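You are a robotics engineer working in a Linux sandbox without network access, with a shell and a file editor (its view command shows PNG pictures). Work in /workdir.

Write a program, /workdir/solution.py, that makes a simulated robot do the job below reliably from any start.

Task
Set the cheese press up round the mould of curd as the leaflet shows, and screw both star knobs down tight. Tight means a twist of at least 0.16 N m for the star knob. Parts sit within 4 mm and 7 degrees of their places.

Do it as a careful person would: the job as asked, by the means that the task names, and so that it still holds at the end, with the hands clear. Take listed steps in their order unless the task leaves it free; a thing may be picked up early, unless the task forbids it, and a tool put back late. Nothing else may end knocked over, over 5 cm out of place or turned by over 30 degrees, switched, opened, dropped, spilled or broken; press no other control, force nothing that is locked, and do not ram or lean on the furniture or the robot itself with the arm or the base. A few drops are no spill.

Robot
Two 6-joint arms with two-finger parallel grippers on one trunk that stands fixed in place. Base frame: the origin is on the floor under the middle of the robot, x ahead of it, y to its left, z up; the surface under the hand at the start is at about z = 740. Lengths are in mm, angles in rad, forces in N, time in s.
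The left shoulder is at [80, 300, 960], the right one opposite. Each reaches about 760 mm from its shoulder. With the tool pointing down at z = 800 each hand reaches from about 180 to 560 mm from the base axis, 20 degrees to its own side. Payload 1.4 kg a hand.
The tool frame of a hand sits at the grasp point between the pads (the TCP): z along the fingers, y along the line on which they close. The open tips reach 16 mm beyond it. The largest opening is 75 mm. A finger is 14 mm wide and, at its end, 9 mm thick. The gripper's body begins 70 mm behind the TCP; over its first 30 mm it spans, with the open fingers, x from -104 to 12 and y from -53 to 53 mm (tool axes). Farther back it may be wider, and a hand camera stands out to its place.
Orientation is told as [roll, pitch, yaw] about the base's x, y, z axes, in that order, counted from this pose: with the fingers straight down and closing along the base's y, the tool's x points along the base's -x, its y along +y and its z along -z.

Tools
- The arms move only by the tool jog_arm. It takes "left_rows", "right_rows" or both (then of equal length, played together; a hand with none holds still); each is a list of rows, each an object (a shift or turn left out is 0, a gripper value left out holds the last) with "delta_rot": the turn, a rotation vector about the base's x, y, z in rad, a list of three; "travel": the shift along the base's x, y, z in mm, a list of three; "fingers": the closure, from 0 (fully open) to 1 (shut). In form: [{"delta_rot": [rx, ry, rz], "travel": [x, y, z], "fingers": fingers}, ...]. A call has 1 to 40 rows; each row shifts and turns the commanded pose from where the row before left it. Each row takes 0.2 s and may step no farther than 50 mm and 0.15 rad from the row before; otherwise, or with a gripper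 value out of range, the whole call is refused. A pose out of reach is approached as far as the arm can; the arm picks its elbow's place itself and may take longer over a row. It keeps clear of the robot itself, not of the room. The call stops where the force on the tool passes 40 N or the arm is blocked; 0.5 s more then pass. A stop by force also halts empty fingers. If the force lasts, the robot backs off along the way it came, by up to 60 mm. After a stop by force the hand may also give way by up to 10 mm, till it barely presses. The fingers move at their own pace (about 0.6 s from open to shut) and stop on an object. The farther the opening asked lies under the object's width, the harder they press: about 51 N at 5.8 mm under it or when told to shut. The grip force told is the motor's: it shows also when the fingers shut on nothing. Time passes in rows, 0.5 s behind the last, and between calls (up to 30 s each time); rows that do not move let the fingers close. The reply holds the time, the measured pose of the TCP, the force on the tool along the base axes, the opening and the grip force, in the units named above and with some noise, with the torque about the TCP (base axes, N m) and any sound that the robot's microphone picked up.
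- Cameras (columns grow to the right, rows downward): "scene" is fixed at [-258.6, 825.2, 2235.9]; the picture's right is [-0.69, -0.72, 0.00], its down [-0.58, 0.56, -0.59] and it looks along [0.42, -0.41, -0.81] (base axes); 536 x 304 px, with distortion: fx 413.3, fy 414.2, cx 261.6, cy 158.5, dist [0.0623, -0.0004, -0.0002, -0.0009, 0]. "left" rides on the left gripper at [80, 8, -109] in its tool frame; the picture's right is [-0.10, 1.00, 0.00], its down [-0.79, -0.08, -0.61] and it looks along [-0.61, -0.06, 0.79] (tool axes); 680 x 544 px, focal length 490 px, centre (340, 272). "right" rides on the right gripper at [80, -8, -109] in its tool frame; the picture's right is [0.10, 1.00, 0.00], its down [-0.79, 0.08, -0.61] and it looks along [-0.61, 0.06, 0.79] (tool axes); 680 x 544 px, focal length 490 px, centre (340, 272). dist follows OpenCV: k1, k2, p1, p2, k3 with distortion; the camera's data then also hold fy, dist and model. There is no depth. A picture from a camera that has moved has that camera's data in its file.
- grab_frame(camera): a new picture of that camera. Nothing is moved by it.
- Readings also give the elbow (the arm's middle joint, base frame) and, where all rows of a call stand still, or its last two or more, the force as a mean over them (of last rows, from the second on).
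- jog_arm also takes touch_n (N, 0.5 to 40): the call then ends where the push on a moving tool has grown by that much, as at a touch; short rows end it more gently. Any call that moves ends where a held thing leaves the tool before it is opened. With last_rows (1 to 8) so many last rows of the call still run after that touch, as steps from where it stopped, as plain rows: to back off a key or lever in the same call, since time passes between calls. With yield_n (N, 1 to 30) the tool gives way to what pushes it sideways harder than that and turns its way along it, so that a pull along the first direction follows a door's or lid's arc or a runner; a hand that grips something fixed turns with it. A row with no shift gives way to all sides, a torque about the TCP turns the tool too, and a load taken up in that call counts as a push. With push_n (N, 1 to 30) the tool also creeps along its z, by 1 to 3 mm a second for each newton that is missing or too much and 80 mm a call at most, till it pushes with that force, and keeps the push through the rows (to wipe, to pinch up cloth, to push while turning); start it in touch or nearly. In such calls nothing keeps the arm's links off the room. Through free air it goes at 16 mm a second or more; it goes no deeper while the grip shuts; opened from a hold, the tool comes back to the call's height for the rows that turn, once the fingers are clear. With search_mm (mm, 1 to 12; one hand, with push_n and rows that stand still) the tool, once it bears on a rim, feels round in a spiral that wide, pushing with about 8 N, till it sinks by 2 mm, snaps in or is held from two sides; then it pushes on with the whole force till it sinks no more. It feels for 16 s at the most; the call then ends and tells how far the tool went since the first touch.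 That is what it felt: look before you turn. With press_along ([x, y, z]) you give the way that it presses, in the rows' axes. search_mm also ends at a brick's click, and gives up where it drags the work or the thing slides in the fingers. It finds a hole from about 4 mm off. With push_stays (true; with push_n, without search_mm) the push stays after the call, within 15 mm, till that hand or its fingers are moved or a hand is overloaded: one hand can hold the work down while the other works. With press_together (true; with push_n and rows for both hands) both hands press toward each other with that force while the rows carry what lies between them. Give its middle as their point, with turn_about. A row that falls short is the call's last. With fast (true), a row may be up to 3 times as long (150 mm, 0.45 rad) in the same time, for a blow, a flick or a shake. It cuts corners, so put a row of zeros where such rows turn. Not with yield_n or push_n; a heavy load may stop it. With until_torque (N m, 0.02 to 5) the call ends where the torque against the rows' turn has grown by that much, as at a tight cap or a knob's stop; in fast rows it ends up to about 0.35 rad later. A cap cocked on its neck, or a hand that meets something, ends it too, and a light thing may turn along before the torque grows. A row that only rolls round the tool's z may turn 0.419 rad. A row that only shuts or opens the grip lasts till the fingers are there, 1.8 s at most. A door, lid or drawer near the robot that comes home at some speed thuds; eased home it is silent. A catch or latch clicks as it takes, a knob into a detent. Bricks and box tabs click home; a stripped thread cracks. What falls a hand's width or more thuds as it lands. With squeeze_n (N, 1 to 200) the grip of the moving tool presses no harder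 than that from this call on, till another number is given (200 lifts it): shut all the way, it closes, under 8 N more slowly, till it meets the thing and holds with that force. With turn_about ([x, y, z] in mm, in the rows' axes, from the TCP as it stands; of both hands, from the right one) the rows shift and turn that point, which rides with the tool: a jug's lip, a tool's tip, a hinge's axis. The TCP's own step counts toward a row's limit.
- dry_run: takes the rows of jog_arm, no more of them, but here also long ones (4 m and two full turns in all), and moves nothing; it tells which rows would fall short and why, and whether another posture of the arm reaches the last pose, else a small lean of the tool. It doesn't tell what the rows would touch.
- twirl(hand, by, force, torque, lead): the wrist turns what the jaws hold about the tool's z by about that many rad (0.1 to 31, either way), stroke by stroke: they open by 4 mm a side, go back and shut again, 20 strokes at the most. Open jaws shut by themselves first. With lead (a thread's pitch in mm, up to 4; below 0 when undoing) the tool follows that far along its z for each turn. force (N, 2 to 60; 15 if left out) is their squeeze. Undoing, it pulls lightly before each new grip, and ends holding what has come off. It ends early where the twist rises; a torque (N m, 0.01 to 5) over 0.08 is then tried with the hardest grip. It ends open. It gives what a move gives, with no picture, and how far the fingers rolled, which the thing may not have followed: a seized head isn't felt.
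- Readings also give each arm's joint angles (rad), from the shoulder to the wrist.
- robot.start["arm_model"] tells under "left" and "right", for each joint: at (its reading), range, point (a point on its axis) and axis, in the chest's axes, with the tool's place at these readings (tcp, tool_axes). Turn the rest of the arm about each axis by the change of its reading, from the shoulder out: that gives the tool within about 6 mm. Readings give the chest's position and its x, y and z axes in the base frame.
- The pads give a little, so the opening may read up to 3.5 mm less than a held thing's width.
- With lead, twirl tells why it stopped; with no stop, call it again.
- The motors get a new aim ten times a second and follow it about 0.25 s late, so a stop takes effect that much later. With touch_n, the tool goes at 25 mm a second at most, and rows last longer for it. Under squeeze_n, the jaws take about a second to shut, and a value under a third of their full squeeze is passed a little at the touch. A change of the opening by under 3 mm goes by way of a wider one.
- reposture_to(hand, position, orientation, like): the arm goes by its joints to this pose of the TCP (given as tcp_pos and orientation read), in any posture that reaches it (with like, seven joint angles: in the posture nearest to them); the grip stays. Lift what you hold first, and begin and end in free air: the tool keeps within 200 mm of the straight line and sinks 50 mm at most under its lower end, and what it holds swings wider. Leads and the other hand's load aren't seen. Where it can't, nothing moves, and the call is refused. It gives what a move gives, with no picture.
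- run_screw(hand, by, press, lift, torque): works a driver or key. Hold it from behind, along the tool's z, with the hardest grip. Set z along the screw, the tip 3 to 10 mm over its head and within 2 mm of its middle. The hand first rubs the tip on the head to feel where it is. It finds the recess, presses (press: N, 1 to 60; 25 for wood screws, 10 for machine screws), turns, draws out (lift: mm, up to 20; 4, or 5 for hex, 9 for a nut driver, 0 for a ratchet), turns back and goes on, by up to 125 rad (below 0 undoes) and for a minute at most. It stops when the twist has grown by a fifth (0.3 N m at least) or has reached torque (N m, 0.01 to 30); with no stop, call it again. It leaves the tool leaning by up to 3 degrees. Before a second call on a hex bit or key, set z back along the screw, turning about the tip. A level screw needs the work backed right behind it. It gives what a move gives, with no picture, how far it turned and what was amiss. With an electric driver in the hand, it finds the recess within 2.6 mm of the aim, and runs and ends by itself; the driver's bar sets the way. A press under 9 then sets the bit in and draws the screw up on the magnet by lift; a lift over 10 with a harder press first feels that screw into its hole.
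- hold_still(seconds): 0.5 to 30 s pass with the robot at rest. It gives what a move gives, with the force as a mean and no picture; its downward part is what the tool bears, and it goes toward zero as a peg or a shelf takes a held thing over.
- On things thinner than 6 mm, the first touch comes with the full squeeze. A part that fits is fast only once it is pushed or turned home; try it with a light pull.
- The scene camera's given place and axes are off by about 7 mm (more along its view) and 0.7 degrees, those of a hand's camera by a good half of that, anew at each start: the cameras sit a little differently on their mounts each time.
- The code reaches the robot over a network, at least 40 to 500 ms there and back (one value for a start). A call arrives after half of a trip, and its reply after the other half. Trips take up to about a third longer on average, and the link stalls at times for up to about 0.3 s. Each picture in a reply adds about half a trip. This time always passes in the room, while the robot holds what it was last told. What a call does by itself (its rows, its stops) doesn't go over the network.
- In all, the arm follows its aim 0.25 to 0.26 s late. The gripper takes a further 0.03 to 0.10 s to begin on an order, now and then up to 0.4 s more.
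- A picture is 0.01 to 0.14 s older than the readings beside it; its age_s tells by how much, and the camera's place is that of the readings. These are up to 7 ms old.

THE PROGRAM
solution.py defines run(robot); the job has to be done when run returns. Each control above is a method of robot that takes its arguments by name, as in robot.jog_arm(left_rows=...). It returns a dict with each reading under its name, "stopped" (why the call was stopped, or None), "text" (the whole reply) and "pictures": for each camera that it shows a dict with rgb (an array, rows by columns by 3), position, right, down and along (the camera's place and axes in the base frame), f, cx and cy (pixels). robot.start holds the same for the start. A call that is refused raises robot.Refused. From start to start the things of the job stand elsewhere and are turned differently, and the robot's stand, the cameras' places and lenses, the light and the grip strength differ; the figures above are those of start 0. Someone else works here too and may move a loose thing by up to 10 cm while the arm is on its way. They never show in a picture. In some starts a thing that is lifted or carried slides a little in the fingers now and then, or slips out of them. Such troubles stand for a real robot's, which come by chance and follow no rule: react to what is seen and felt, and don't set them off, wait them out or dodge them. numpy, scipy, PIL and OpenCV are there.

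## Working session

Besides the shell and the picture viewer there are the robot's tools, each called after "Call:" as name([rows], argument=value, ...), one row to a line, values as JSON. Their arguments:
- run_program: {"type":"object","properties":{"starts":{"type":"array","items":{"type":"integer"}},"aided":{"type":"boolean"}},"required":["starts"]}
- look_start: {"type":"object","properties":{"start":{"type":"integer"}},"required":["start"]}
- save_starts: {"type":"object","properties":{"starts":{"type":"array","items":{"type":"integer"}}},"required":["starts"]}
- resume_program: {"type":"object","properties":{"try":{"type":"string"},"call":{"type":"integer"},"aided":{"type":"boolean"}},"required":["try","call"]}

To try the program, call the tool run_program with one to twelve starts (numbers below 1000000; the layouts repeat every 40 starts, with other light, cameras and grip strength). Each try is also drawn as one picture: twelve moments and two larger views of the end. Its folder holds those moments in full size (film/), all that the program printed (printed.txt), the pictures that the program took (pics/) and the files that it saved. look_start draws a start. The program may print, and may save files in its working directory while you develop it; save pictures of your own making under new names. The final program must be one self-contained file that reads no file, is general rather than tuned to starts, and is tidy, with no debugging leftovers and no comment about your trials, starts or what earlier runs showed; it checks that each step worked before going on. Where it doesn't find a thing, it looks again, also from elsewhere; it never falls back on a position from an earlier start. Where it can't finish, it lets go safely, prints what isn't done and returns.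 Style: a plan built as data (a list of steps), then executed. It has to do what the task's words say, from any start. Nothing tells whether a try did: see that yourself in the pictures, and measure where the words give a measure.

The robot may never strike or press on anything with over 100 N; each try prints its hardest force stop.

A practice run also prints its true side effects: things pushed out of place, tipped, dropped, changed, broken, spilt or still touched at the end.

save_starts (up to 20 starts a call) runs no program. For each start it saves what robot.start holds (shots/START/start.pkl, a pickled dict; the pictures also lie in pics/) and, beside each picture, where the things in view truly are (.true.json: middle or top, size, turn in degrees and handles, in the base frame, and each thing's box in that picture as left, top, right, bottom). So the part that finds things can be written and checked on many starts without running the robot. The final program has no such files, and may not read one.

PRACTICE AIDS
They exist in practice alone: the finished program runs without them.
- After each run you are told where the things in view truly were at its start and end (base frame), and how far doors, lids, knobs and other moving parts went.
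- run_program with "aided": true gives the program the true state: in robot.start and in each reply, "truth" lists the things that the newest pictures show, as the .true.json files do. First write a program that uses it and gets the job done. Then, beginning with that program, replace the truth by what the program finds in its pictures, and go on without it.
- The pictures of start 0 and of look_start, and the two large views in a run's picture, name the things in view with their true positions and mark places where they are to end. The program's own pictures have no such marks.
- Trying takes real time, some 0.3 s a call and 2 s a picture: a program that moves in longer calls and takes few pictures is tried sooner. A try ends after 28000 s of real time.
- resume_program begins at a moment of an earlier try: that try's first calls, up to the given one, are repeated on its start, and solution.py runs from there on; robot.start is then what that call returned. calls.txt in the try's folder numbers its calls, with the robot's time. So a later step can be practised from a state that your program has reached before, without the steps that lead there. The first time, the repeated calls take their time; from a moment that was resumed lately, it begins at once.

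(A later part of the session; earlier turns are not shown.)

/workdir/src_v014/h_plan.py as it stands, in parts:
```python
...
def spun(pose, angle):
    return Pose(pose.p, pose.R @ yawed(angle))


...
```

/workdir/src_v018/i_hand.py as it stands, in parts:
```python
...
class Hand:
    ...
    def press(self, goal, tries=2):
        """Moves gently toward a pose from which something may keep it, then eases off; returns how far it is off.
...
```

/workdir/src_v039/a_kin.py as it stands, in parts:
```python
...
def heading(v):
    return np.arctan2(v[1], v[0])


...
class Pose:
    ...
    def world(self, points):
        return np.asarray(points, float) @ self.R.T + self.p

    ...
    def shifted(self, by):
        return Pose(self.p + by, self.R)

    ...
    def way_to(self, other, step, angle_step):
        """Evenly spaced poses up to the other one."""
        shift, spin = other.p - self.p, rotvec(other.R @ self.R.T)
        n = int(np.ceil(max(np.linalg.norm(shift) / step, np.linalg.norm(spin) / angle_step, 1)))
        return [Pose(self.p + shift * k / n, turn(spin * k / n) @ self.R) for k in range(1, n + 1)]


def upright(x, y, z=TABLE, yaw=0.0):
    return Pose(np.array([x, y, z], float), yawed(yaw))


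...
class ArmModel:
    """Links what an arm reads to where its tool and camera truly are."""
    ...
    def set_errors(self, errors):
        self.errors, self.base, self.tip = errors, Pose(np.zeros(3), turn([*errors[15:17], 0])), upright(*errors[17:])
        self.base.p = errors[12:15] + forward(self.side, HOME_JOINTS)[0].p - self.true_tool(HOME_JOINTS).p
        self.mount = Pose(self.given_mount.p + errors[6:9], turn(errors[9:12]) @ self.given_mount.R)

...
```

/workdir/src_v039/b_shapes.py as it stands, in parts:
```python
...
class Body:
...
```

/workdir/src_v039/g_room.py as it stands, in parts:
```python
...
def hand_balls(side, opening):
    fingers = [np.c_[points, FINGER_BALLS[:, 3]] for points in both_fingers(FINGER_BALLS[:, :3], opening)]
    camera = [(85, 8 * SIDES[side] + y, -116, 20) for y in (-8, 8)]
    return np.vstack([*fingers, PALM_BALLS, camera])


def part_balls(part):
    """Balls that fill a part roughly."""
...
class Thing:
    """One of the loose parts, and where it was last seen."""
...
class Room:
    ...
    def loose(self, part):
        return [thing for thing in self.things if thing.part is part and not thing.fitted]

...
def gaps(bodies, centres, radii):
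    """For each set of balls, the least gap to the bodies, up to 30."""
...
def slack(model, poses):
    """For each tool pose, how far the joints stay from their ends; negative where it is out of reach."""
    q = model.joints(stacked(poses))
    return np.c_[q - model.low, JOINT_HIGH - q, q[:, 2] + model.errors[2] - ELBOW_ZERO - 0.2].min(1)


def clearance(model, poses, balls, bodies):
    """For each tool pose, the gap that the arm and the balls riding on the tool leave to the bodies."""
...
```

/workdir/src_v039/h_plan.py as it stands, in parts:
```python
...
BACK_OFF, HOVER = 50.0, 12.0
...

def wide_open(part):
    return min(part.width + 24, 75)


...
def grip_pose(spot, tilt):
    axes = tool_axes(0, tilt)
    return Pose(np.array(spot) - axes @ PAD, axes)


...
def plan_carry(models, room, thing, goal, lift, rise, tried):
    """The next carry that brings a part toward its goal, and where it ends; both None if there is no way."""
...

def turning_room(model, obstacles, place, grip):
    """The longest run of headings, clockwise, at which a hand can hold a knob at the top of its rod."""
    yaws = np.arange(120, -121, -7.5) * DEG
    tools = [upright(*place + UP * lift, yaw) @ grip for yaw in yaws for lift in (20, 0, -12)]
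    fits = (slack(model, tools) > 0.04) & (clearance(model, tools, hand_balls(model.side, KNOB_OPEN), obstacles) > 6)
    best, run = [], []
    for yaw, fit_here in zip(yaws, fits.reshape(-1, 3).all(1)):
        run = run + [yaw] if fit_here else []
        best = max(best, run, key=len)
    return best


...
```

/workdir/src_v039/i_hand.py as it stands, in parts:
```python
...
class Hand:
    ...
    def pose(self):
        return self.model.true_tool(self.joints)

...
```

Call:
run_program(starts=[281,284,289,290,293,296,299,302,305,308,314,317])

```text
start 281: the program ran to its end; ended at 1127 s after 533 calls; force stops 0; side effects: none; picture: runs/039_start281/film.png
truly, at the start (base frame, mm): whey tray middle [437.0, 212.0, 751.0], turned 91.0 degrees; curd mould middle [693.0, 212.0, 779.0], turned 65.0 degrees; press follower middle [587.0, 346.0, 763.0], turned -163.0 degrees; pusher block middle [557.0, 207.0, 761.0], turned 163.0 degrees; pressure bar middle [419.0, 25.0, 749.0], turned -117.0 degrees; press spring middle [544.0, -148.0, 756.0], turned -167.0 degrees; brass collar middle [579.0, -367.0, 748.0], turned 131.0 degrees; press spring middle [464.0, -171.0, 756.0], turned 18.0 degrees; brass collar middle [400.0, -157.0, 748.0], turned -145.0 degrees; star knob middle [555.0, -302.0, 754.0], turned 12.0 degrees; star knob middle [457.0, -267.0, 754.0], turned 137.0 degrees; cream spout middle [427.0, -570.0, 757.0], turned 100.0 degrees; press leaflet middle [733.0, -126.0, 873.0], turned -93.0 degrees; linen tray middle [388.0, 652.0, 758.0], turned -90.0 degrees; skim milk spout middle [263.0, -625.0, 757.0], turned 82.0 degrees; tap block middle [493.0, -705.0, 754.0], turned 90.0 degrees
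truly, at the end (base frame, mm): whey tray middle [553.0, -6.0, 773.0], turned 77.0 degrees; curd mould middle [554.0, -6.0, 806.0], turned 50.0 degrees; press follower middle [554.0, -5.0, 842.0], turned 166.0 degrees; pusher block middle [554.0, -5.0, 852.0], turned 143.0 degrees; pressure bar middle [553.0, -5.0, 882.0], turned -90.0 degrees; press spring middle [553.0, 83.0, 907.0], turned 160.0 degrees; brass collar middle [552.0, -93.0, 931.0], turned -169.0 degrees; press spring middle [552.0, -92.0, 907.0], turned 23.0 degrees; brass collar middle [552.0, 83.0, 931.0], turned -116.0 degrees; star knob middle [553.0, -93.0, 954.0], turned -140.0 degrees; star knob middle [553.0, 83.0, 954.0], turned -16.0 degrees; cream spout middle [427.0, -570.0, 757.0], turned 100.0 degrees; skim milk spout middle [263.0, -625.0, 757.0], turned 82.0 degrees; linen tray middle [388.0, 652.0, 758.0], turned -90.0 degrees

start 284: the program ran to its end; ended at 1289 s after 545 calls; force stops 0; side effects: none; picture: runs/039_start284/film.png
truly, at the start (base frame, mm): whey tray middle [390.0, 163.0, 751.0], turned 76.0 degrees; curd mould middle [581.0, 85.0, 779.0], turned -40.0 degrees; press follower middle [608.0, 272.0, 763.0], turned 143.0 degrees; pusher block middle [315.0, 294.0, 761.0], turned 109.0 degrees; pressure bar middle [331.0, -56.0, 749.0], turned -92.0 degrees; brass collar middle [454.0, -248.0, 748.0], turned 43.0 degrees; press spring middle [390.0, -224.0, 756.0], turned 151.0 degrees; brass collar middle [324.0, -197.0, 748.0], turned 159.0 degrees; star knob middle [461.0, -394.0, 754.0], turned 64.0 degrees; star knob middle [336.0, -291.0, 754.0], turned -140.0 degrees; press leaflet middle [644.0, -205.0, 873.0], turned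 -90.0 degrees; linen tray middle [288.0, 602.0, 758.0], turned -90.0 degrees
truly, at the end (base frame, mm): whey tray middle [453.0, -56.0, 773.0], turned 76.0 degrees; curd mould middle [453.0, -56.0, 806.0], turned -74.0 degrees; press follower middle [454.0, -56.0, 842.0], turned 102.0 degrees; pusher block middle [453.0, -56.0, 852.0], turned 18.0 degrees; pressure bar middle [453.0, -55.0, 882.0], turned -90.0 degrees; press spring middle [453.0, 34.0, 907.0], turned 39.0 degrees; brass collar middle [453.0, -143.0, 931.0], turned 51.0 degrees; press spring middle [452.0, -142.0, 907.0], turned -179.0 degrees; brass collar middle [453.0, 34.0, 931.0], turned 179.0 degrees; star knob middle [453.0, -143.0, 954.0], turned -88.0 degrees; star knob middle [453.0, 33.0, 954.0], turned 42.0 degrees; linen tray middle [288.0, 602.0, 758.0], turned -90.0 degrees; press leaflet middle [644.0, -205.0, 873.0], turned -90.0 degrees
While trying to fit the mould: the mould slipped out of the left hand.
While trying to fit the collar on the right rod: the collar slipped out of the right hand.
While trying to fit the collar on the right rod: the right hand was stopped: stopped in row 1 (right hand): the held thing left the tool; the commanded pose is now the measured one.

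start 289: the program ran to its end; ended at 978 s after 486 calls; force stops 0; side effects: none; picture: runs/039_start289/film.png
truly, at the start (base frame, mm): whey tray middle [400.0, 103.0, 751.0], turned 86.0 degrees; curd mould middle [603.0, 41.0, 779.0], turned 91.0 degrees; press follower middle [527.0, 151.0, 763.0], turned -90.0 degrees; pusher block middle [529.0, 249.0, 761.0], turned -6.0 degrees; pressure bar middle [364.0, -105.0, 749.0], turned -93.0 degrees; press spring middle [342.0, -458.0, 756.0], turned 83.0 degrees; brass collar middle [482.0, -277.0, 748.0], turned -18.0 degrees; press spring middle [334.0, -329.0, 756.0], turned 125.0 degrees; brass collar middle [369.0, -388.0, 748.0], turned 104.0 degrees; star knob middle [461.0, -372.0, 754.0], turned -168.0 degrees; star knob middle [461.0, -464.0, 754.0], turned 32.0 degrees; linen tray middle [338.0, 552.0, 758.0], turned -90.0 degrees; press leaflet middle [697.0, -277.0, 873.0], turned -90.0 degrees; cream spout middle [377.0, -670.0, 757.0], turned 100.0 degrees
truly, at the end (base frame, mm): whey tray middle [503.0, -106.0, 773.0], turned 97.0 degrees; curd mould middle [504.0, -106.0, 806.0], turned 97.0 degrees; press follower middle [504.0, -105.0, 842.0], turned -100.0 degrees; pusher block middle [504.0, -104.0, 852.0], turned -26.0 degrees; pressure bar middle [502.0, -105.0, 882.0], turned -90.0 degrees; press spring middle [502.0, -193.0, 907.0], turned 118.0 degrees; brass collar middle [503.0, -18.0, 931.0], turned 12.0 degrees; press spring middle [502.0, -18.0, 907.0], turned -150.0 degrees; brass collar middle [503.0, -193.0, 931.0], turned 134.0 degrees; star knob middle [503.0, -17.0, 954.0], turned 45.0 degrees; star knob middle [503.0, -193.0, 954.0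], turned -110.0 degrees; linen tray middle [338.0, 552.0, 758.0], turned -90.0 degrees; cream spout middle [377.0, -670.0, 757.0], turned 100.0 degrees; press leaflet middle [697.0, -277.0, 873.0], turned -90.0 degrees

start 290: the program ran to its end; ended at 930 s after 473 calls; force stops 0; side effects: none; picture: runs/039_start290/film.png
truly, at the start (base frame, mm): whey tray middle [429.0, 138.0, 751.0], turned 89.0 degrees; curd mould middle [648.0, 103.0, 779.0], turned -166.0 degrees; press follower middle [618.0, 257.0, 763.0], turned -141.0 degrees; pusher block middle [490.0, 265.0, 761.0], turned 143.0 degrees; pressure bar middle [325.0, -75.0, 749.0], turned -88.0 degrees; press spring middle [404.0, -323.0, 756.0], turned 104.0 degrees; brass collar middle [270.0, -84.0, 748.0], turned 81.0 degrees; press spring middle [478.0, -418.0, 756.0], turned -146.0 degrees; brass collar middle [369.0, -403.0, 748.0], turned -101.0 degrees; star knob middle [360.0, -225.0, 754.0], turned 152.0 degrees; star knob middle [460.0, -344.0, 754.0], turned -144.0 degrees; press leaflet middle [649.0, -217.0, 873.0], turned -90.0 degrees; linen tray middle [288.0, 602.0, 758.0], turned -90.0 degrees
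truly, at the end (base frame, mm): whey tray middle [452.0, -56.0, 773.0], turned 78.0 degrees; pressure bar middle [454.0, -56.0, 882.0], turned -90.0 degrees; press spring middle [453.0, 32.0, 907.0], turned 133.0 degrees; brass collar middle [453.0, 34.0, 931.0], turned 122.0 degrees; brass collar middle [453.0, -144.0, 931.0], turned -60.0 degrees; star knob middle [453.0, 33.0, 954.0], turned -26.0 degrees; star knob middle [453.0, -143.0, 954.0], turned 72.0 degrees; linen tray middle [288.0, 602.0, 758.0], turned -90.0 degrees; press leaflet middle [649.0, -217.0, 873.0], turned -90.0 degrees; tap plug middle [393.0, -755.0, 799.0], turned 90.0 degrees; skim milk spout middle [163.0, -675.0, 757.0], turned 82.0 degrees
While trying to fit the spring on the left rod: the spring is not where it was.

start 293: the program ran to its end; ended at 1129 s after 514 calls; force stops 0; side effects: none; picture: runs/039_start293/film.png
truly, at the start (base frame, mm): whey tray middle [443.0, 245.0, 751.0], turned -94.0 degrees; curd mould middle [654.0, 245.0, 779.0], turned 29.0 degrees; press follower middle [632.0, 377.0, 763.0], turned -80.0 degrees; pusher block middle [420.0, 399.0, 761.0], turned 128.0 degrees; pressure bar middle [438.0, 55.0, 749.0], turned -89.0 degrees; press spring middle [585.0, -195.0, 756.0], turned -171.0 degrees; brass collar middle [364.0, 104.0, 748.0], turned 175.0 degrees; press spring middle [394.0, -164.0, 756.0], turned 0.0 degrees; brass collar middle [460.0, -166.0, 748.0], turned 28.0 degrees; star knob middle [533.0, -132.0, 754.0], turned 28.0 degrees; star knob middle [540.0, -281.0, 754.0], turned 28.0 degrees; cream spout middle [427.0, -520.0, 757.0], turned 100.0 degrees; skim milk spout middle [263.0, -575.0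, 757.0], turned 82.0 degrees; tap plug middle [493.0, -655.0, 799.0], turned 90.0 degrees; press leaflet middle [740.0, -117.0, 873.0], turned -92.0 degrees; tap block middle [493.0, -655.0, 754.0], turned 90.0 degrees
truly, at the end (base frame, mm): whey tray middle [554.0, 44.0, 773.0], turned -52.0 degrees; curd mould middle [553.0, 45.0, 806.0], turned -9.0 degrees; press follower middle [553.0, 44.0, 842.0], turned -124.0 degrees; pusher block middle [553.0, 45.0, 852.0], turned 98.0 degrees; pressure bar middle [553.0, 45.0, 882.0], turned 90.0 degrees; brass collar middle [554.0, 133.0, 931.0], turned -176.0 degrees; press spring middle [553.0, 133.0, 907.0], turned 41.0 degrees; brass collar middle [553.0, -44.0, 931.0], turned 39.0 degrees; star knob middle [553.0, 133.0, 954.0], turned -153.0 degrees; star knob middle [553.0, -43.0, 954.0], turned -145.0 degrees; cream spout middle [427.0, -520.0, 757.0], turned 100.0 degrees; skim milk spout middle [263.0, -575.0, 757.0], turned 82.0 degrees; tap plug middle [493.0, -655.0, 799.0], turned 90.0 degrees; tap block middle [493.0, -655.0, 754.0], turned 90.0 degrees; linen tray middle [388.0, 702.0, 758.0], turned -90.0 degrees
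While trying to fit the pusher block: the pusher block has slid in the fingers.

start 296: the program ran to its end; ended at 1086 s after 492 calls; force stops 0; side effects: none; picture: runs/039_start296/film.png
truly, at the start (base frame, mm): whey tray middle [432.0, 222.0, 751.0], turned 77.0 degrees; press follower middle [595.0, 385.0, 763.0], turned 137.0 degrees; pusher block middle [389.0, 343.0, 761.0], turned 77.0 degrees; pressure bar middle [363.0, 22.0, 749.0], turned -89.0 degrees; press spring middle [521.0, -260.0, 756.0], turned 27.0 degrees; brass collar middle [328.0, -147.0, 748.0], turned 43.0 degrees; press spring middle [510.0, -152.0, 756.0], turned -123.0 degrees; brass collar middle [453.0, -216.0, 748.0], turned 154.0 degrees; star knob middle [405.0, -277.0, 754.0], turned -94.0 degrees; star knob middle [544.0, -362.0, 754.0], turned 19.0 degrees; press leaflet middle [698.0, -181.0, 873.0], turned -91.0 degrees; cream spout middle [377.0, -570.0, 757.0], turned 100.0 degrees; linen tray middle [338.0, 652.0, 758.0], turned -90.0 degrees; tap plug middle [443.0, -705.0, 799.0], turned 90.0 degrees; skim milk spout middle [213.0, -625.0, 757.0], turned 82.0 degrees; tap block middle [443.0, -705.0, 754.0], turned 90.0 degrees
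truly, at the end (base frame, mm): whey tray middle [503.0, -5.0, 773.0], turned 78.0 degrees; curd mould middle [503.0, -5.0, 806.0], turned 92.0 degrees; press follower middle [504.0, -5.0, 842.0], turned 97.0 degrees; pusher block middle [504.0, -4.0, 852.0], turned 37.0 degrees; pressure bar middle [503.0, -4.0, 882.0], turned -90.0 degrees; press spring middle [503.0, -94.0, 907.0], turned 43.0 degrees; brass collar middle [503.0, 83.0, 931.0], turned 74.0 degrees; press spring middle [503.0, 81.0, 907.0], turned -159.0 degrees; brass collar middle [503.0, -94.0, 931.0], turned 163.0 degrees; star knob middle [503.0, 83.0, 954.0], turned 141.0 degrees; star knob middle [503.0, -93.0, 954.0], turned -106.0 degrees; cream spout middle [377.0, -570.0, 757.0], turned 100.0 degrees; linen tray middle [338.0, 652.0, 758.0], turned -90.0 degrees; tap plug middle [443.0, -705.0, 799.0], turned 90.0 degrees; skim milk spout middle [213.0, -625.0, 757.0], turned 82.0 degrees; tap block middle [443.0, -705.0, 754.0], turned 90.0 degrees
While trying to fit the whey tray: the whey tray slipped out of the left hand.

start 299: the program ran to its end; ended at 415 s after 210 calls; force stops 0; side effects: none; picture: runs/039_start299/film.png
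truly, at the start (base frame, mm): whey tray middle [332.0, 256.0, 751.0], turned -108.0 degrees; curd mould middle [619.0, 217.0, 779.0], turned 96.0 degrees; press follower middle [557.0, 348.0, 763.0], turned 77.0 degrees; pusher block middle [384.0, 390.0, 761.0], turned 155.0 degrees; pressure bar middle [334.0, 48.0, 749.0], turned -91.0 degrees; press spring middle [324.0, -295.0, 756.0], turned 144.0 degrees; brass collar middle [280.0, 20.0, 748.0], turned -73.0 degrees; press spring middle [346.0, -182.0, 756.0], turned -96.0 degrees; brass collar middle [423.0, -151.0, 748.0], turned 4.0 degrees; star knob middle [387.0, -271.0, 754.0], turned -142.0 degrees; star knob middle [478.0, -287.0, 754.0], turned 91.0 degrees; cream spout middle [327.0, -520.0, 757.0], turned 100.0 degrees; press leaflet middle [636.0, -85.0, 873.0], turned -90.0 degrees; tap plug middle [393.0, -655.0, 799.0], turned 90.0 degrees; tap block middle [393.0, -655.0, 754.0], turned 90.0 degrees; separator leaflet middle [597.0, -630.0, 873.0], turned -90.0 degrees
truly, at the end (base frame, mm): whey tray middle [453.0, 45.0, 773.0], turned -112.0 degrees; curd mould middle [454.0, 45.0, 806.0], turned 146.0 degrees; press follower middle [453.0, 45.0, 842.0], turned 37.0 degrees; pusher block middle [454.0, 45.0, 852.0], turned 115.0 degrees; pressure bar middle [350.0, 18.0, 749.0], turned -88.0 degrees; press spring middle [324.0, -295.0, 756.0], turned 144.0 degrees; brass collar middle [280.0, 20.0, 748.0], turned -73.0 degrees; press spring middle [346.0, -182.0, 756.0], turned -96.0 degrees; brass collar middle [423.0, -151.0, 748.0], turned 4.0 degrees; star knob middle [387.0, -271.0, 754.0], turned -142.0 degrees; star knob middle [478.0, -287.0, 754.0], turned 91.0 degrees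; cream spout middle [327.0, -520.0, 757.0], turned 100.0 degrees; tap plug middle [393.0, -655.0, 799.0], turned 90.0 degrees; skim milk spout middle [163.0, -575.0, 757.0], turned 82.0 degrees; tap block middle [393.0, -655.0, 754.0], turned 90.0 degrees; separator leaflet middle [597.0, -630.0, 873.0], turned -90.0 degrees
While trying to fit the bar: the bar slipped out of the right hand.
While trying to fit the bar: the right hand was stopped: stopped in row 1 (right hand): the held thing left the tool; the commanded pose is now the measured one.
While trying to fit the bar: the bar slipped out of the right hand.
While trying to fit the bar: no hand can bring the bar to its place.
While trying to fit the bar: no hand can bring the bar to its place.
While trying to fit the bar: no hand can bring the bar to its place.
While trying to fit the bar: no hand can bring the bar to its place.
While trying to fit the bar: no hand can bring the bar to its place.
Giving up: it was not possible to fit the bar. Not done: fit the bar; fit the spring on the left rod; fit the spring on the right rod; fit the collar on the left rod; fit the collar on the right rod; fit the star knob on the left rod; fit the star knob on the right rod; tighten the knob on the left rod; tighten the knob on the right rod.

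start 302: the program ran to its end; ended at 957 s after 462 calls; force stops 0; side effects: none; picture: runs/039_start302/film.png
truly, at the start (base frame, mm): whey tray middle [428.0, 245.0, 751.0], turned -92.0 degrees; curd mould middle [623.0, 169.0, 779.0], turned -126.0 degrees; press follower middle [585.0, 347.0, 763.0], turned 171.0 degrees; pusher block middle [399.0, 363.0, 761.0], turned -20.0 degrees; pressure bar middle [374.0, -49.0, 749.0], turned -80.0 degrees; press spring middle [355.0, -241.0, 756.0], turned -75.0 degrees; brass collar middle [496.0, 147.0, 748.0], turned 158.0 degrees; press spring middle [443.0, -129.0, 756.0], turned -78.0 degrees; brass collar middle [429.0, -211.0, 748.0], turned -119.0 degrees; star knob middle [473.0, -318.0, 754.0], turned -22.0 degrees; star knob middle [369.0, -311.0, 754.0], turned 140.0 degrees; press leaflet middle [686.0, -168.0, 873.0], turned -93.0 degrees; cream spout middle [377.0, -570.0, 757.0], turned 100.0 degrees; linen tray middle [338.0, 652.0, 758.0], turned -90.0 degrees; tap plug middle [443.0, -705.0, 799.0], turned 90.0 degrees; tap block middle [443.0, -705.0, 754.0], turned 90.0 degrees
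truly, at the end (base frame, mm): whey tray middle [503.0, -6.0, 773.0], turned -157.0 degrees; curd mould middle [503.0, -7.0, 806.0], turned -162.0 degrees; pusher block middle [503.0, -5.0, 852.0], turned -59.0 degrees; pressure bar middle [503.0, -6.0, 882.0], turned -90.0 degrees; press spring middle [504.0, -94.0, 907.0], turned -64.0 degrees; brass collar middle [503.0, 82.0, 931.0], turned -143.0 degrees; press spring middle [503.0, 84.0, 907.0], turned -110.0 degrees; brass collar middle [504.0, -93.0, 931.0], turned -109.0 degrees; star knob middle [503.0, -93.0, 954.0], turned -167.0 degrees; star knob middle [503.0, 83.0, 954.0], turned 46.0 degrees; cream spout middle [377.0, -570.0, 757.0], turned 100.0 degrees; linen tray middle [338.0, 652.0, 758.0], turned -90.0 degrees; tap plug middle [443.0, -705.0, 799.0], turned 90.0 degrees; tap block middle [443.0, -705.0, 754.0], turned 90.0 degrees; press leaflet middle [686.0, -168.0, 873.0], turned -93.0 degrees

start 305: the program ran to its end; ended at 995 s after 461 calls; force stops 0; side effects: none; picture: runs/039_start305/film.png
truly, at the start (base frame, mm): whey tray middle [384.0, 251.0, 751.0], turned 92.0 degrees; curd mould middle [556.0, 201.0, 779.0], turned 79.0 degrees; press follower middle [555.0, 350.0, 763.0], turned -86.0 degrees; pusher block middle [372.0, 393.0, 761.0], turned 131.0 degrees; pressure bar middle [340.0, -46.0, 749.0], turned -87.0 degrees; press spring middle [463.0, -79.0, 756.0], turned -132.0 degrees; brass collar middle [340.0, -233.0, 748.0], turned 25.0 degrees; press spring middle [415.0, -278.0, 756.0], turned -8.0 degrees; brass collar middle [476.0, -298.0, 748.0], turned -151.0 degrees; star knob middle [402.0, -330.0, 754.0], turned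 25.0 degrees; star knob middle [417.0, -217.0, 754.0], turned 33.0 degrees; cream spout middle [327.0, -520.0, 757.0], turned 100.0 degrees; press leaflet middle [636.0, -103.0, 873.0], turned -92.0 degrees; tap plug middle [393.0, -655.0, 799.0], turned 90.0 degrees; tap block middle [393.0, -655.0, 754.0], turned 90.0 degrees; separator leaflet middle [597.0, -630.0, 873.0], turned -90.0 degrees
truly, at the end (base frame, mm): whey tray middle [453.0, 44.0, 773.0], turned 34.0 degrees; curd mould middle [453.0, 44.0, 806.0], turned 35.0 degrees; press follower middle [454.0, 44.0, 842.0], turned -136.0 degrees; pusher block middle [454.0, 44.0, 852.0], turned 81.0 degrees; pressure bar middle [454.0, 46.0, 882.0], turned -90.0 degrees; press spring middle [452.0, 132.0, 907.0], turned -175.0 degrees; brass collar middle [453.0, 133.0, 931.0], turned 45.0 degrees; press spring middle [452.0, -43.0, 907.0], turned -28.0 degrees; brass collar middle [452.0, -44.0, 931.0], turned -120.0 degrees; star knob middle [453.0, -43.0, 954.0], turned -98.0 degrees; star knob middle [453.0, 133.0, 954.0], turned -125.0 degrees; cream spout middle [327.0, -520.0, 757.0], turned 100.0 degrees; tap plug middle [393.0, -655.0, 799.0], turned 90.0 degrees; skim milk spout middle [163.0, -575.0, 757.0], turned 82.0 degrees; tap block middle [393.0, -655.0, 754.0], turned 90.0 degrees; separator leaflet middle [597.0, -630.0, 873.0], turned -90.0 degrees
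While trying to fit the mould: the mould is not where it was.

start 308: the program ran to its end; ended at 949 s after 487 calls; force stops 0; side effects: none; picture: runs/039_start308/film.png
truly, at the start (base frame, mm): whey tray middle [380.0, 213.0, 751.0], turned 116.0 degrees; curd mould middle [603.0, 147.0, 779.0], turned 175.0 degrees; press follower middle [612.0, 304.0, 763.0], turned 106.0 degrees; pusher block middle [408.0, 385.0, 761.0], turned 41.0 degrees; pressure bar middle [339.0, -18.0, 749.0], turned -87.0 degrees; press spring middle [405.0, -190.0, 756.0], turned -149.0 degrees; brass collar middle [316.0, -176.0, 748.0], turned -176.0 degrees; press spring middle [298.0, -240.0, 756.0], turned -15.0 degrees; brass collar middle [294.0, -375.0, 748.0], turned -114.0 degrees; star knob middle [435.0, -329.0, 754.0], turned 92.0 degrees; star knob middle [493.0, -224.0, 754.0], turned -102.0 degrees; press leaflet middle [644.0, -155.0, 873.0], turned -90.0 degrees; cream spout middle [327.0, -570.0, 757.0], turned 100.0 degrees; linen tray middle [288.0, 652.0, 758.0], turned -90.0 degrees; tap plug middle [393.0, -705.0, 799.0], turned 90.0 degrees; tap block middle [393.0, -705.0, 754.0], turned 90.0 degrees
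truly, at the end (base frame, mm): whey tray middle [453.0, -6.0, 773.0], turned 106.0 degrees; curd mould middle [454.0, -6.0, 806.0], turned 148.0 degrees; pusher block middle [454.0, -7.0, 852.0], turned -39.0 degrees; pressure bar middle [454.0, -5.0, 882.0], turned -90.0 degrees; press spring middle [454.0, 82.0, 907.0], turned -129.0 degrees; brass collar middle [453.0, 82.0, 931.0], turned -125.0 degrees; press spring middle [455.0, -94.0, 907.0], turned 9.0 degrees; brass collar middle [452.0, -94.0, 931.0], turned -44.0 degrees; star knob middle [453.0, -93.0, 954.0], turned -39.0 degrees; star knob middle [453.0, 83.0, 954.0], turned 122.0 degrees; cream spout middle [327.0, -570.0, 757.0], turned 100.0 degrees; linen tray middle [288.0, 652.0, 758.0], turned -90.0 degrees; tap plug middle [393.0, -705.0, 799.0], turned 90.0 degrees; skim milk spout middle [163.0, -625.0, 757.0], turned 82.0 degrees; tap block middle [393.0, -705.0, 754.0], turned 90.0 degrees; press leaflet middle [644.0, -155.0, 873.0], turned -90.0 degrees

start 314: the program ran to its end; ended at 1023 s after 476 calls; force stops 0; side effects: none; picture: runs/039_start314/film.png
truly, at the start (base frame, mm): whey tray middle [445.0, 111.0, 751.0], turned 73.0 degrees; curd mould middle [622.0, 94.0, 779.0], turned 136.0 degrees; press follower middle [648.0, 249.0, 763.0], turned 12.0 degrees; pusher block middle [382.0, 246.0, 761.0], turned 3.0 degrees; pressure bar middle [355.0, -109.0, 749.0], turned -92.0 degrees; press spring middle [414.0, -306.0, 756.0], turned -11.0 degrees; brass collar middle [461.0, -296.0, 748.0], turned -171.0 degrees; press spring middle [367.0, -340.0, 756.0], turned -123.0 degrees; brass collar middle [424.0, -357.0, 748.0], turned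 120.0 degrees; star knob middle [507.0, -429.0, 754.0], turned -148.0 degrees; star knob middle [544.0, -334.0, 754.0], turned -75.0 degrees; cream spout middle [377.0, -670.0, 757.0], turned 100.0 degrees; skim milk spout middle [213.0, -725.0, 757.0], turned 82.0 degrees; linen tray middle [338.0, 552.0, 758.0], turned -90.0 degrees; tap block middle [443.0, -805.0, 754.0], turned 90.0 degrees; separator drum middle [198.0, -930.0, 778.0], turned 90.0 degrees
truly, at the end (base frame, mm): whey tray middle [504.0, -106.0, 773.0], turned 68.0 degrees; curd mould middle [503.0, -107.0, 806.0], turned 109.0 degrees; press follower middle [504.0, -106.0, 842.0], turned -9.0 degrees; pusher block middle [504.0, -105.0, 852.0], turned -38.0 degrees; pressure bar middle [504.0, -105.0, 882.0], turned -90.0 degrees; press spring middle [502.0, -16.0, 907.0], turned -26.0 degrees; brass collar middle [504.0, -17.0, 931.0], turned -141.0 degrees; press spring middle [504.0, -192.0, 907.0], turned -107.0 degrees; brass collar middle [504.0, -193.0, 931.0], turned 138.0 degrees; star knob middle [503.0, -193.0, 954.0], turned 61.0 degrees; star knob middle [503.0, -17.0, 954.0], turned 142.0 degrees; linen tray middle [338.0, 552.0, 758.0], turned -90.0 degrees; cream spout middle [377.0, -670.0, 757.0], turned 100.0 degrees; press leaflet middle [687.0, -287.0, 873.0], turned -89.0 degrees
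While trying to fit the collar on the right rod: the collar is not where it was.

start 317: the program ran to its end; ended at 1303 s after 542 calls; force stops 0; side effects: none; picture: runs/039_start317/film.png
truly, at the start (base frame, mm): whey tray middle [516.0, 106.0, 751.0], turned 22.0 degrees; curd mould middle [672.0, 65.0, 779.0], turned 69.0 degrees; press follower middle [493.0, 244.0, 763.0], turned 89.0 degrees; pusher block middle [361.0, 230.0, 761.0], turned 22.0 degrees; pressure bar middle [384.0, -104.0, 749.0], turned -90.0 degrees; press spring middle [424.0, -281.0, 756.0], turned 88.0 degrees; brass collar middle [346.0, -369.0, 748.0], turned 176.0 degrees; press spring middle [470.0, -247.0, 756.0], turned -176.0 degrees; brass collar middle [426.0, -365.0, 748.0], turned 165.0 degrees; star knob middle [512.0, -339.0, 754.0], turned -108.0 degrees; star knob middle [427.0, -455.0, 754.0], turned -155.0 degrees; linen tray middle [338.0, 552.0, 758.0], turned -90.0 degrees; press leaflet middle [693.0, -258.0, 873.0], turned -88.0 degrees; cream spout middle [377.0, -670.0, 757.0], turned 100.0 degrees
truly, at the end (base frame, mm): whey tray middle [504.0, -105.0, 773.0], turned 21.0 degrees; curd mould middle [504.0, -106.0, 806.0], turned 56.0 degrees; press follower middle [504.0, -106.0, 842.0], turned 58.0 degrees; pusher block middle [504.0, -106.0, 852.0], turned -13.0 degrees; pressure bar middle [503.0, -104.0, 882.0], turned -90.0 degrees; press spring middle [502.0, -194.0, 907.0], turned 103.0 degrees; brass collar middle [504.0, -193.0, 931.0], turned -154.0 degrees; press spring middle [503.0, -16.0, 907.0], turned 148.0 degrees; brass collar middle [504.0, -17.0, 931.0], turned -155.0 degrees; star knob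 middle [503.0, -17.0, 954.0], turned 105.0 degrees; star knob middle [503.0, -193.0, 954.0], turned 60.0 degrees; linen tray middle [338.0, 552.0, 758.0], turned -90.0 degrees; cream spout middle [377.0, -670.0, 757.0], turned 100.0 degrees; press leaflet middle [693.0, -258.0, 873.0], turned -88.0 degrees
```

View /workdir/runs/039_start299/film.png

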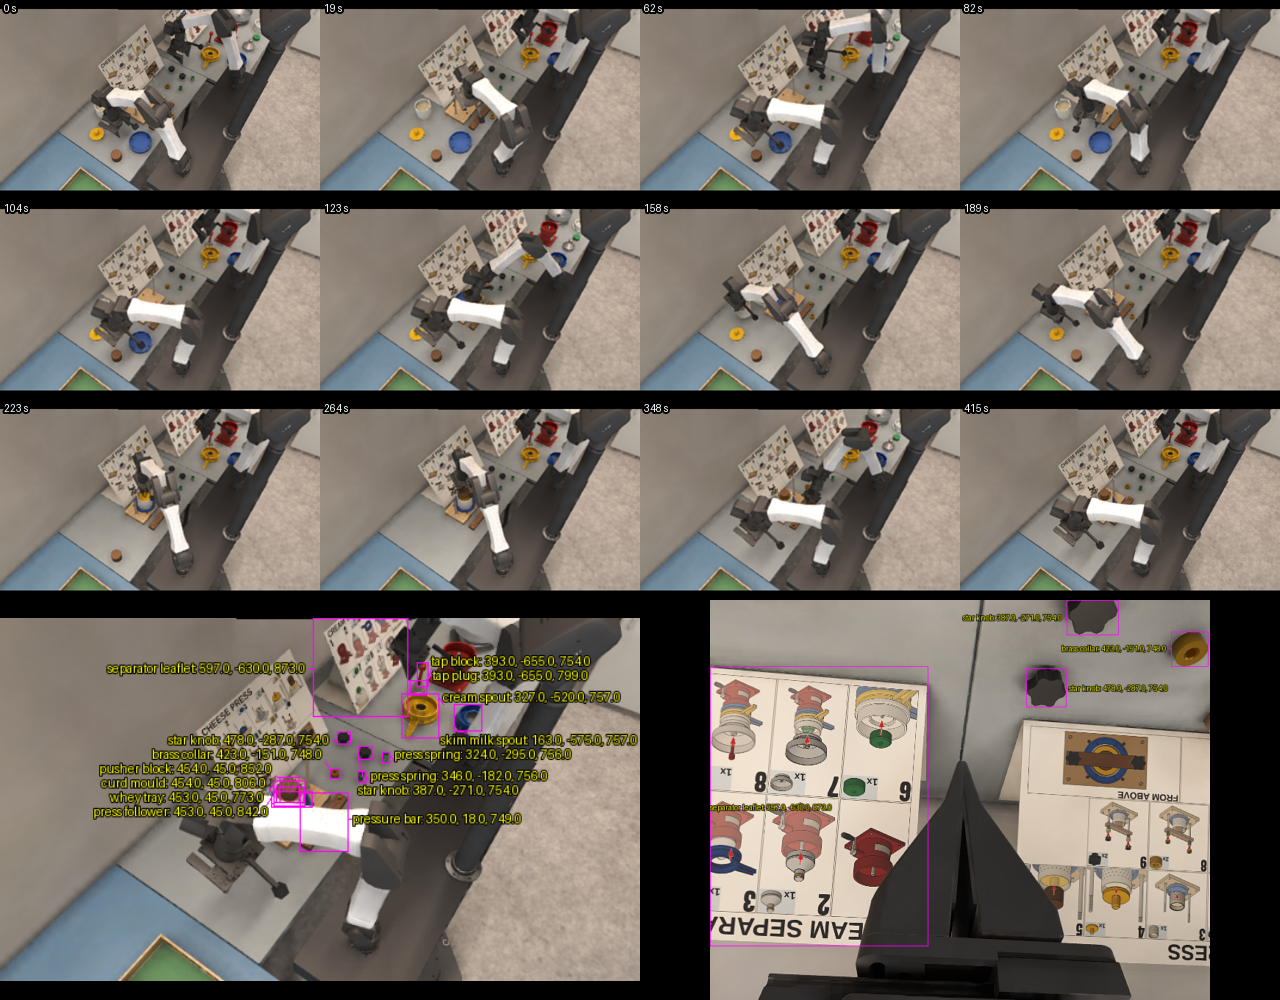

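```bash
cd /workdir; sed -n 160,212p runs/039_start299/calls.txt | awk '{printf "%s:%s:%s ", $1,$2,substr($4,1,4)}'; echo; ls runs/039_start299/pics | grep png | tail -24 | tr '\n' ' '
```

```text
160:276.1:grab 161:281.8:jog_ 162:285.7:jog_ 163:287.1:jog_ 164:287.3:grab 165:290.0:jog_ 166:290.1:grab 167:291.7:jog_ 168:293.1:jog_ 169:294.6:jog_ 170:295.5:jog_ 171:299.4:jog_ 172:303.1:jog_ 173:303.3:grab 174:305.7:jog_ 175:305.9:grab 176:308.3:jog_ 177:308.5:grab 178:330.2:jog_ 179:330.3:grab 180:335.7:jog_ 181:339.6:jog_ 182:341.1:jog_ 183:341.3:grab 184:344.0:jog_ 185:344.2:grab 186:345.6:jog_ 187:346.6:jog_ 188:348.4:jog_ 189:349.9:jog_ 190:351.2:jog_ 191:351.3:grab 192:354.3:jog_ 193:358.2:jog_ 194:361.7:jog_ 195:361.8:grab 196:364.2:jog_ 197:364.3:grab 198:366.7:jog_ 199:366.9:grab 200:399.4:jog_ 201:399.5:grab 202:401.7:jog_ 203:401.8:grab 204:404.4:jog_ 205:404.6:grab 206:407.4:jog_ 207:407.6:grab 208:410.2:jog_ 209:410.4:grab 210:414.9:jog_ 
160_left.png 164_left.png 167_left.png 171_left.png 177_left.png 186_left.png 189_left.png 194_right.png 196_right.png 204_left.png 206_left.png 208_left.png 211_left.png 215_right.png 217_right.png 224_right.png 228_left.png 230_left.png 232_left.png 236_left.png 238_left.png 240_left.png 242_left.png 244_left.png 
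```

```bash
cd /workdir; export OMP_NUM_THREADS=1; cat > /tmp/e.py <<'EOF'
from dev.ed import sub, between
sub('src/h_plan.py',('''

def wide_open(part):''','''# How shut fingers can meet the bar's end with a steep face: their heading against the bar's, and their tilt (degrees)
SHOVES = [(0, 47), (0, 53), *product((90, -90), (35, 47, 20, 0))]


def wide_open(part):'''),
('''def turning_room(''','''def plan_shove(models, room, thing):
    """The side, the first pose and the shift by which shut fingers push a hemmed-in bar out along its length."""
    obstacles, load, plans = room.obstacles(thing), part_balls(BAR), []
    for spin, far, side, (yaw, tilt) in product((0, np.pi), (80, 50), SIDES, SHOVES):
        bar = spun(thing.pose, spin)
        tool, shift = bar @ upright(-130, 0, 0, yaw * DEG) @ grip_pose((0, 0, 16), tilt * DEG), bar.R[:, 0] * far
        poses = [tool.shifted(UP * BACK_OFF), *tool.way_to(tool.shifted(1.2 * shift), 10, 1)]
        swept = np.array([pose.world(load[:, :3]) for pose in bar.way_to(bar.shifted(shift), 10, 1)])
        if slack(models[side], poses).min() > 0.05 and gaps(obstacles, swept, load[:, 3]).min() > -3:
            gap = clearance(models[side], poses, hand_balls(side, 0), obstacles).min()
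            outward = np.linalg.norm(bar.p + shift - room.press.p)
            plans += [(outward + min(gap, 12), side, tool, shift)] if gap > 4 else []
    return max(plans, key=lambda plan: plan[0])[1:] if plans else None


def turning_room('''))
EOF
PYTHONPATH=. python /tmp/e.py; cd dev; cat > shv.py <<'EOF'
from fal import *
import rp
rng=np.random.default_rng(int(sys.argv[1]))
runs=sorted(glob.glob('/workdir/runs/030_*'))
for it in range(int(sys.argv[2])):
    d=runs[rng.integers(len(runs))];st=pickle.load(open(d+'/state4.pkl','rb'))
    room=Room();room.press=P=Pose(*st['press']);room.fixtures=[STAND,Body(PRESS,P),Body(NEIGHBOURS,P),Body(LEAFLET,Pose(*st['leaf']))]
    room.things=[Thing([p for p in PARTS if p.name==nm][0],Pose(*p),dd,f) for nm,p,dd,f in st['things']]
    M={sd:ArmModel(sd) for sd in SIDES}
    for sd in SIDES: M[sd].set_errors(st['hands'][sd][1])
    bar=room.loose(BAR)[0];B=part_balls(BAR)
    while 1:
        loc=upright(rng.uniform(-112,-88),rng.uniform(-40,40),0,(90+rng.normal()*4)*DEG);bar.pose=P@loc
        if gaps(room.obstacles(bar),bar.pose.world(B[None,:,:3]),B[:,3])[0]>0: break
    step=PLAN[4];goal=P@upright(0,0,step.seat,step.yaw);out=[]
    for k in range(3):
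        c,e=plan_carry(M,room,bar,goal,27,step.rise+HOVER,[])
        if c: out.append(f"carry {c.side} {c.manner[1][0]} t{c.manner[2]/DEG:.0f} {'D' if e is goal else 'S'}");break
        s=plan_shove(M,room,bar)
        if not s: out.append('NOSHOVE');break
        out.append(f'shove {s[0]} {s[2][:2].round()}');bar.pose=bar.pose.shifted(s[2])
    print(d[-3:],P.p[:2].round(),loc.p[:2].round(),round(heading(loc.R[:,0])/DEG),out,flush=True)
EOF
(python shv.py 1 14 > /tmp/a.txt & python shv.py 2 14 > /tmp/b.txt; wait); cat /tmp/a.txt /tmp/b.txt
```

```text
219 [452.  45.] [-105.   -6.] 88 ['shove left [ -3. -80.]', 'carry right -85 t35 D']
222 [505.  -5.] [-102.    4.] 91 ['shove left [-1. 80.]', 'carry left -85 t42 D']
235 [453.  -5.] [-99. -14.] 89 ['shove left [ -1. -80.]', 'carry right -85 t35 D']
231 [552.  -3.] [-105.   -4.] 90 ['shove left [  0. -80.]', 'carry right -55 t35 S']
215 [ 502. -104.] [-107.  -19.] 90 ['shove left [  0. -50.]', 'carry right -85 t15 S']
215 [ 502. -104.] [-105.   -1.] 94 ['shove right [-6. 80.]', 'carry left -85 t47 D']
228 [453.  -6.] [-95.   3.] 88 ['shove left [ 2. 80.]', 'carry left -85 t35 D']
237 [ 503. -107.] [-108.   38.] 90 ['shove right [ 2. 80.]', 'carry left -85 t47 D']
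214 [455. -55.] [-109.   17.] 89 ['shove left [ 1. 80.]', 'carry left -85 t35 D']
207 [ 503. -107.] [-109.  -36.] 88 ['carry right -85 t25 S']
228 [453.  -6.] [-99.  -4.] 87 ['shove left [ 4. 80.]', 'carry left -85 t35 D']
209 [ 503. -105.] [-92.  35.] 91 ['shove right [-1. 80.]', 'carry left -85 t47 D']
207 [ 503. -107.] [-103.  -33.] 85 ['shove left [ -7. -80.]', 'carry right -55 t15 S']
207 [ 503. -107.] [-106.  -19.] 91 ['shove left [  1. -80.]', 'carry right -55 t15 S']
235 [453.  -5.] [-105.   25.] 80 ['carry right -85 t42 D']
214 [455. -55.] [-111.  -18.] 88 ['carry right -85 t35 D']
214 [455. -55.] [-111.  -16.] 87 ['carry right -85 t35 D']
222 [505.  -5.] [-93. -39.] 87 ['shove left [ -3. -50.]', 'carry right -85 t15 S']
219 [452.  45.] [-111.   -9.] 87 ['carry right -85 t35 D']
198 [554.  -5.] [-99. -39.] 88 ['shove left [ -2. -80.]', 'carry right -55 t35 S']
237 [ 503. -107.] [-101.  -16.] 84 ['shove left [-10. -79.]', 'carry right -30 t35 S']
209 [ 503. -105.] [-105.   33.] 94 ['shove right [-5. 80.]', 'carry left -85 t47 D']
214 [455. -55.] [-110.   -2.] 88 ['carry right -85 t35 D']
198 [554.  -5.] [-97.  15.] 91 ['shove left [-2. 80.]', 'carry left -55 t25 S']
228 [453.  -6.] [-108.   -9.] 85 ['carry right -85 t35 D']
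209 [ 503. -105.] [-102.  -16.] 91 ['shove left [  1. -80.]', 'carry right -55 t15 S']
198 [554.  -5.] [-108.    1.] 86 ['carry right -85 t25 S']
237 [ 503. -107.] [-100.   33.] 82 ['shove left [12. 79.]', 'carry left -85 t47 D']
```

```bash
cd /workdir && diff -r src src_v039; ls; ls dev; wc -l src/*.py; cat dev/mk.py
```

```text
diff -r src/h_plan.py src_v039/h_plan.py
11,12d10
< # How shut fingers can meet the bar's end with a steep face: their heading against the bar's, and their tilt (degrees)
< SHOVES = [(0, 47), (0, 53), *product((90, -90), (35, 47, 20, 0))]
174,188d171
< 
< 
< def plan_shove(models, room, thing):
<     """The side, the first pose and the shift by which shut fingers push a hemmed-in bar out along its length."""
<     obstacles, load, plans = room.obstacles(thing), part_balls(BAR), []
<     for spin, far, side, (yaw, tilt) in product((0, np.pi), (80, 50), SIDES, SHOVES):
<         bar = spun(thing.pose, spin)
<         tool, shift = bar @ upright(-130, 0, 0, yaw * DEG) @ grip_pose((0, 0, 16), tilt * DEG), bar.R[:, 0] * far
<         poses = [tool.shifted(UP * BACK_OFF), *tool.way_to(tool.shifted(1.2 * shift), 10, 1)]
<         swept = np.array([pose.world(load[:, :3]) for pose in bar.way_to(bar.shifted(shift), 10, 1)])
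<         if slack(models[side], poses).min() > 0.05 and gaps(obstacles, swept, load[:, 3]).min() > -3:
<             gap = clearance(models[side], poses, hand_balls(side, 0), obstacles).min()
<             outward = np.linalg.norm(bar.p + shift - room.press.p)
<             plans += [(outward + min(gap, 12), side, tool, shift)] if gap > 4 else []
<     return max(plans, key=lambda plan: plan[0])[1:] if plans else None
dev
pics
runs
shots
solution.py
src
src_v014
src_v018
src_v022
src_v025
src_v026
src_v030
src_v032
src_v039
start0
a1.py
a2.py
a3.py
armx.py
b1.py
b2.py
b3.py
b4.py
b5.py
b6.py
b7.py
b8.py
b9.py
b_try.py
ba.pkl
c1.py
c2.py
c2_1.txt
c2_2.txt
c3.py
c4.py
c5.py
c6.py
cal17.pkl
cal23.pkl
d1.py
d2.py
d3.py
d4.py
d5.py
d6.py
d7.py
e1.py
e2.py
e3.py
e4.py
e_ins.py
ed.py
f1.py
f2.py
f3.py
f4.py
f5.py
f6.py
fal.py
fin.py
final_v032.py
final_v039.py
g1.py
g2.py
g3.py
g3_0.pkl
g4.py
kin.py
lag.npy
lay.py
lay2.py
lays.py
lib.py
lie.py
m1.png
m17.png
m2.png
m23.png
m3.png
m_013_start17.png
m_013_start2.png
m_013_start31.png
mk.py
mont.py
o.txt
o1.txt
o2.txt
obs.pkl
obs_013_start17.pkl
obs_013_start2.pkl
obs_013_start31.pkl
obs_013_start7.pkl
obs_014_start42.pkl
obs_014_start47.pkl
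obs_014_start54.pkl
obs_014_start61.pkl
obs_014_start65.pkl
obs_014_start71.pkl
ov.py
ovs.py
pnp.pkl
restate.py
rp.py
s17_5.pkl
shp.py
shv.py
st.pkl
suffix.py
t1.py
t10.py
t11.py
t12.py
t13.py
t14.py
t15.py
t16.py
t2.py
t3.py
t4.py
t5.py
t6.py
t7.py
t8.py
t9.py
u1.py
u10.py
u11.py
u12.py
u13.py
u14.py
u14a.txt
u14b.txt
u2.py
u3.py
u4.py
u5.py
u6.py
u7.py
u8.py
u9.py
v1.py
v2.py
v3.py
v4.py
v5.py
v6.py
vis.py
w1.py
w2.py
w3.py
w4.py
w5.py
w6.py
w7.py
x1.py
x_drop.py
x_fric.py
x_hyst.py
x_perch.py
x_photo.py
x_reach.py
x_tight.py
x_top.py
y1.py
y2.py
y3.py
y4.py
y5.py
y6.py
y7.py
y8.py
y9.py
z1.py
z2.py
z3.py
z4.py
z5.py
z6.py
z7.py
  206 src/a_kin.py
  188 src/b_shapes.py
  117 src/c_parts.py
  197 src/d_vision.py
  115 src/e_calib.py
  101 src/f_find.py
  169 src/g_room.py
  287 src/h_plan.py
  135 src/i_hand.py
  479 src/j_job.py
 1994 total
"""mk.py [stop=N] [resume=runs/xxx/stateK.pkl] [exp=file] [final]"""
import sys,glob,pickle
a=dict(x.split('=') if '=' in x else (x,1) for x in sys.argv[1:])
s=''.join(open(f).read() for f in sorted(glob.glob('/workdir/src/*.py')))
if 'final' not in a:
    r=open(a['resume'],'rb').read() if 'resume' in a else None
    s+=f"\nSTOP={a.get('stop',99)}\nRESUME={r!r}\n"+open('/workdir/dev/suffix.py').read()+(open(a['exp']).read() if 'exp' in a else '')
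    if r: print('resume at call',pickle.loads(r)['n'])
compile(s,'solution.py','exec');open(a.get('out','/workdir/solution.py'),'w').write(s)
```

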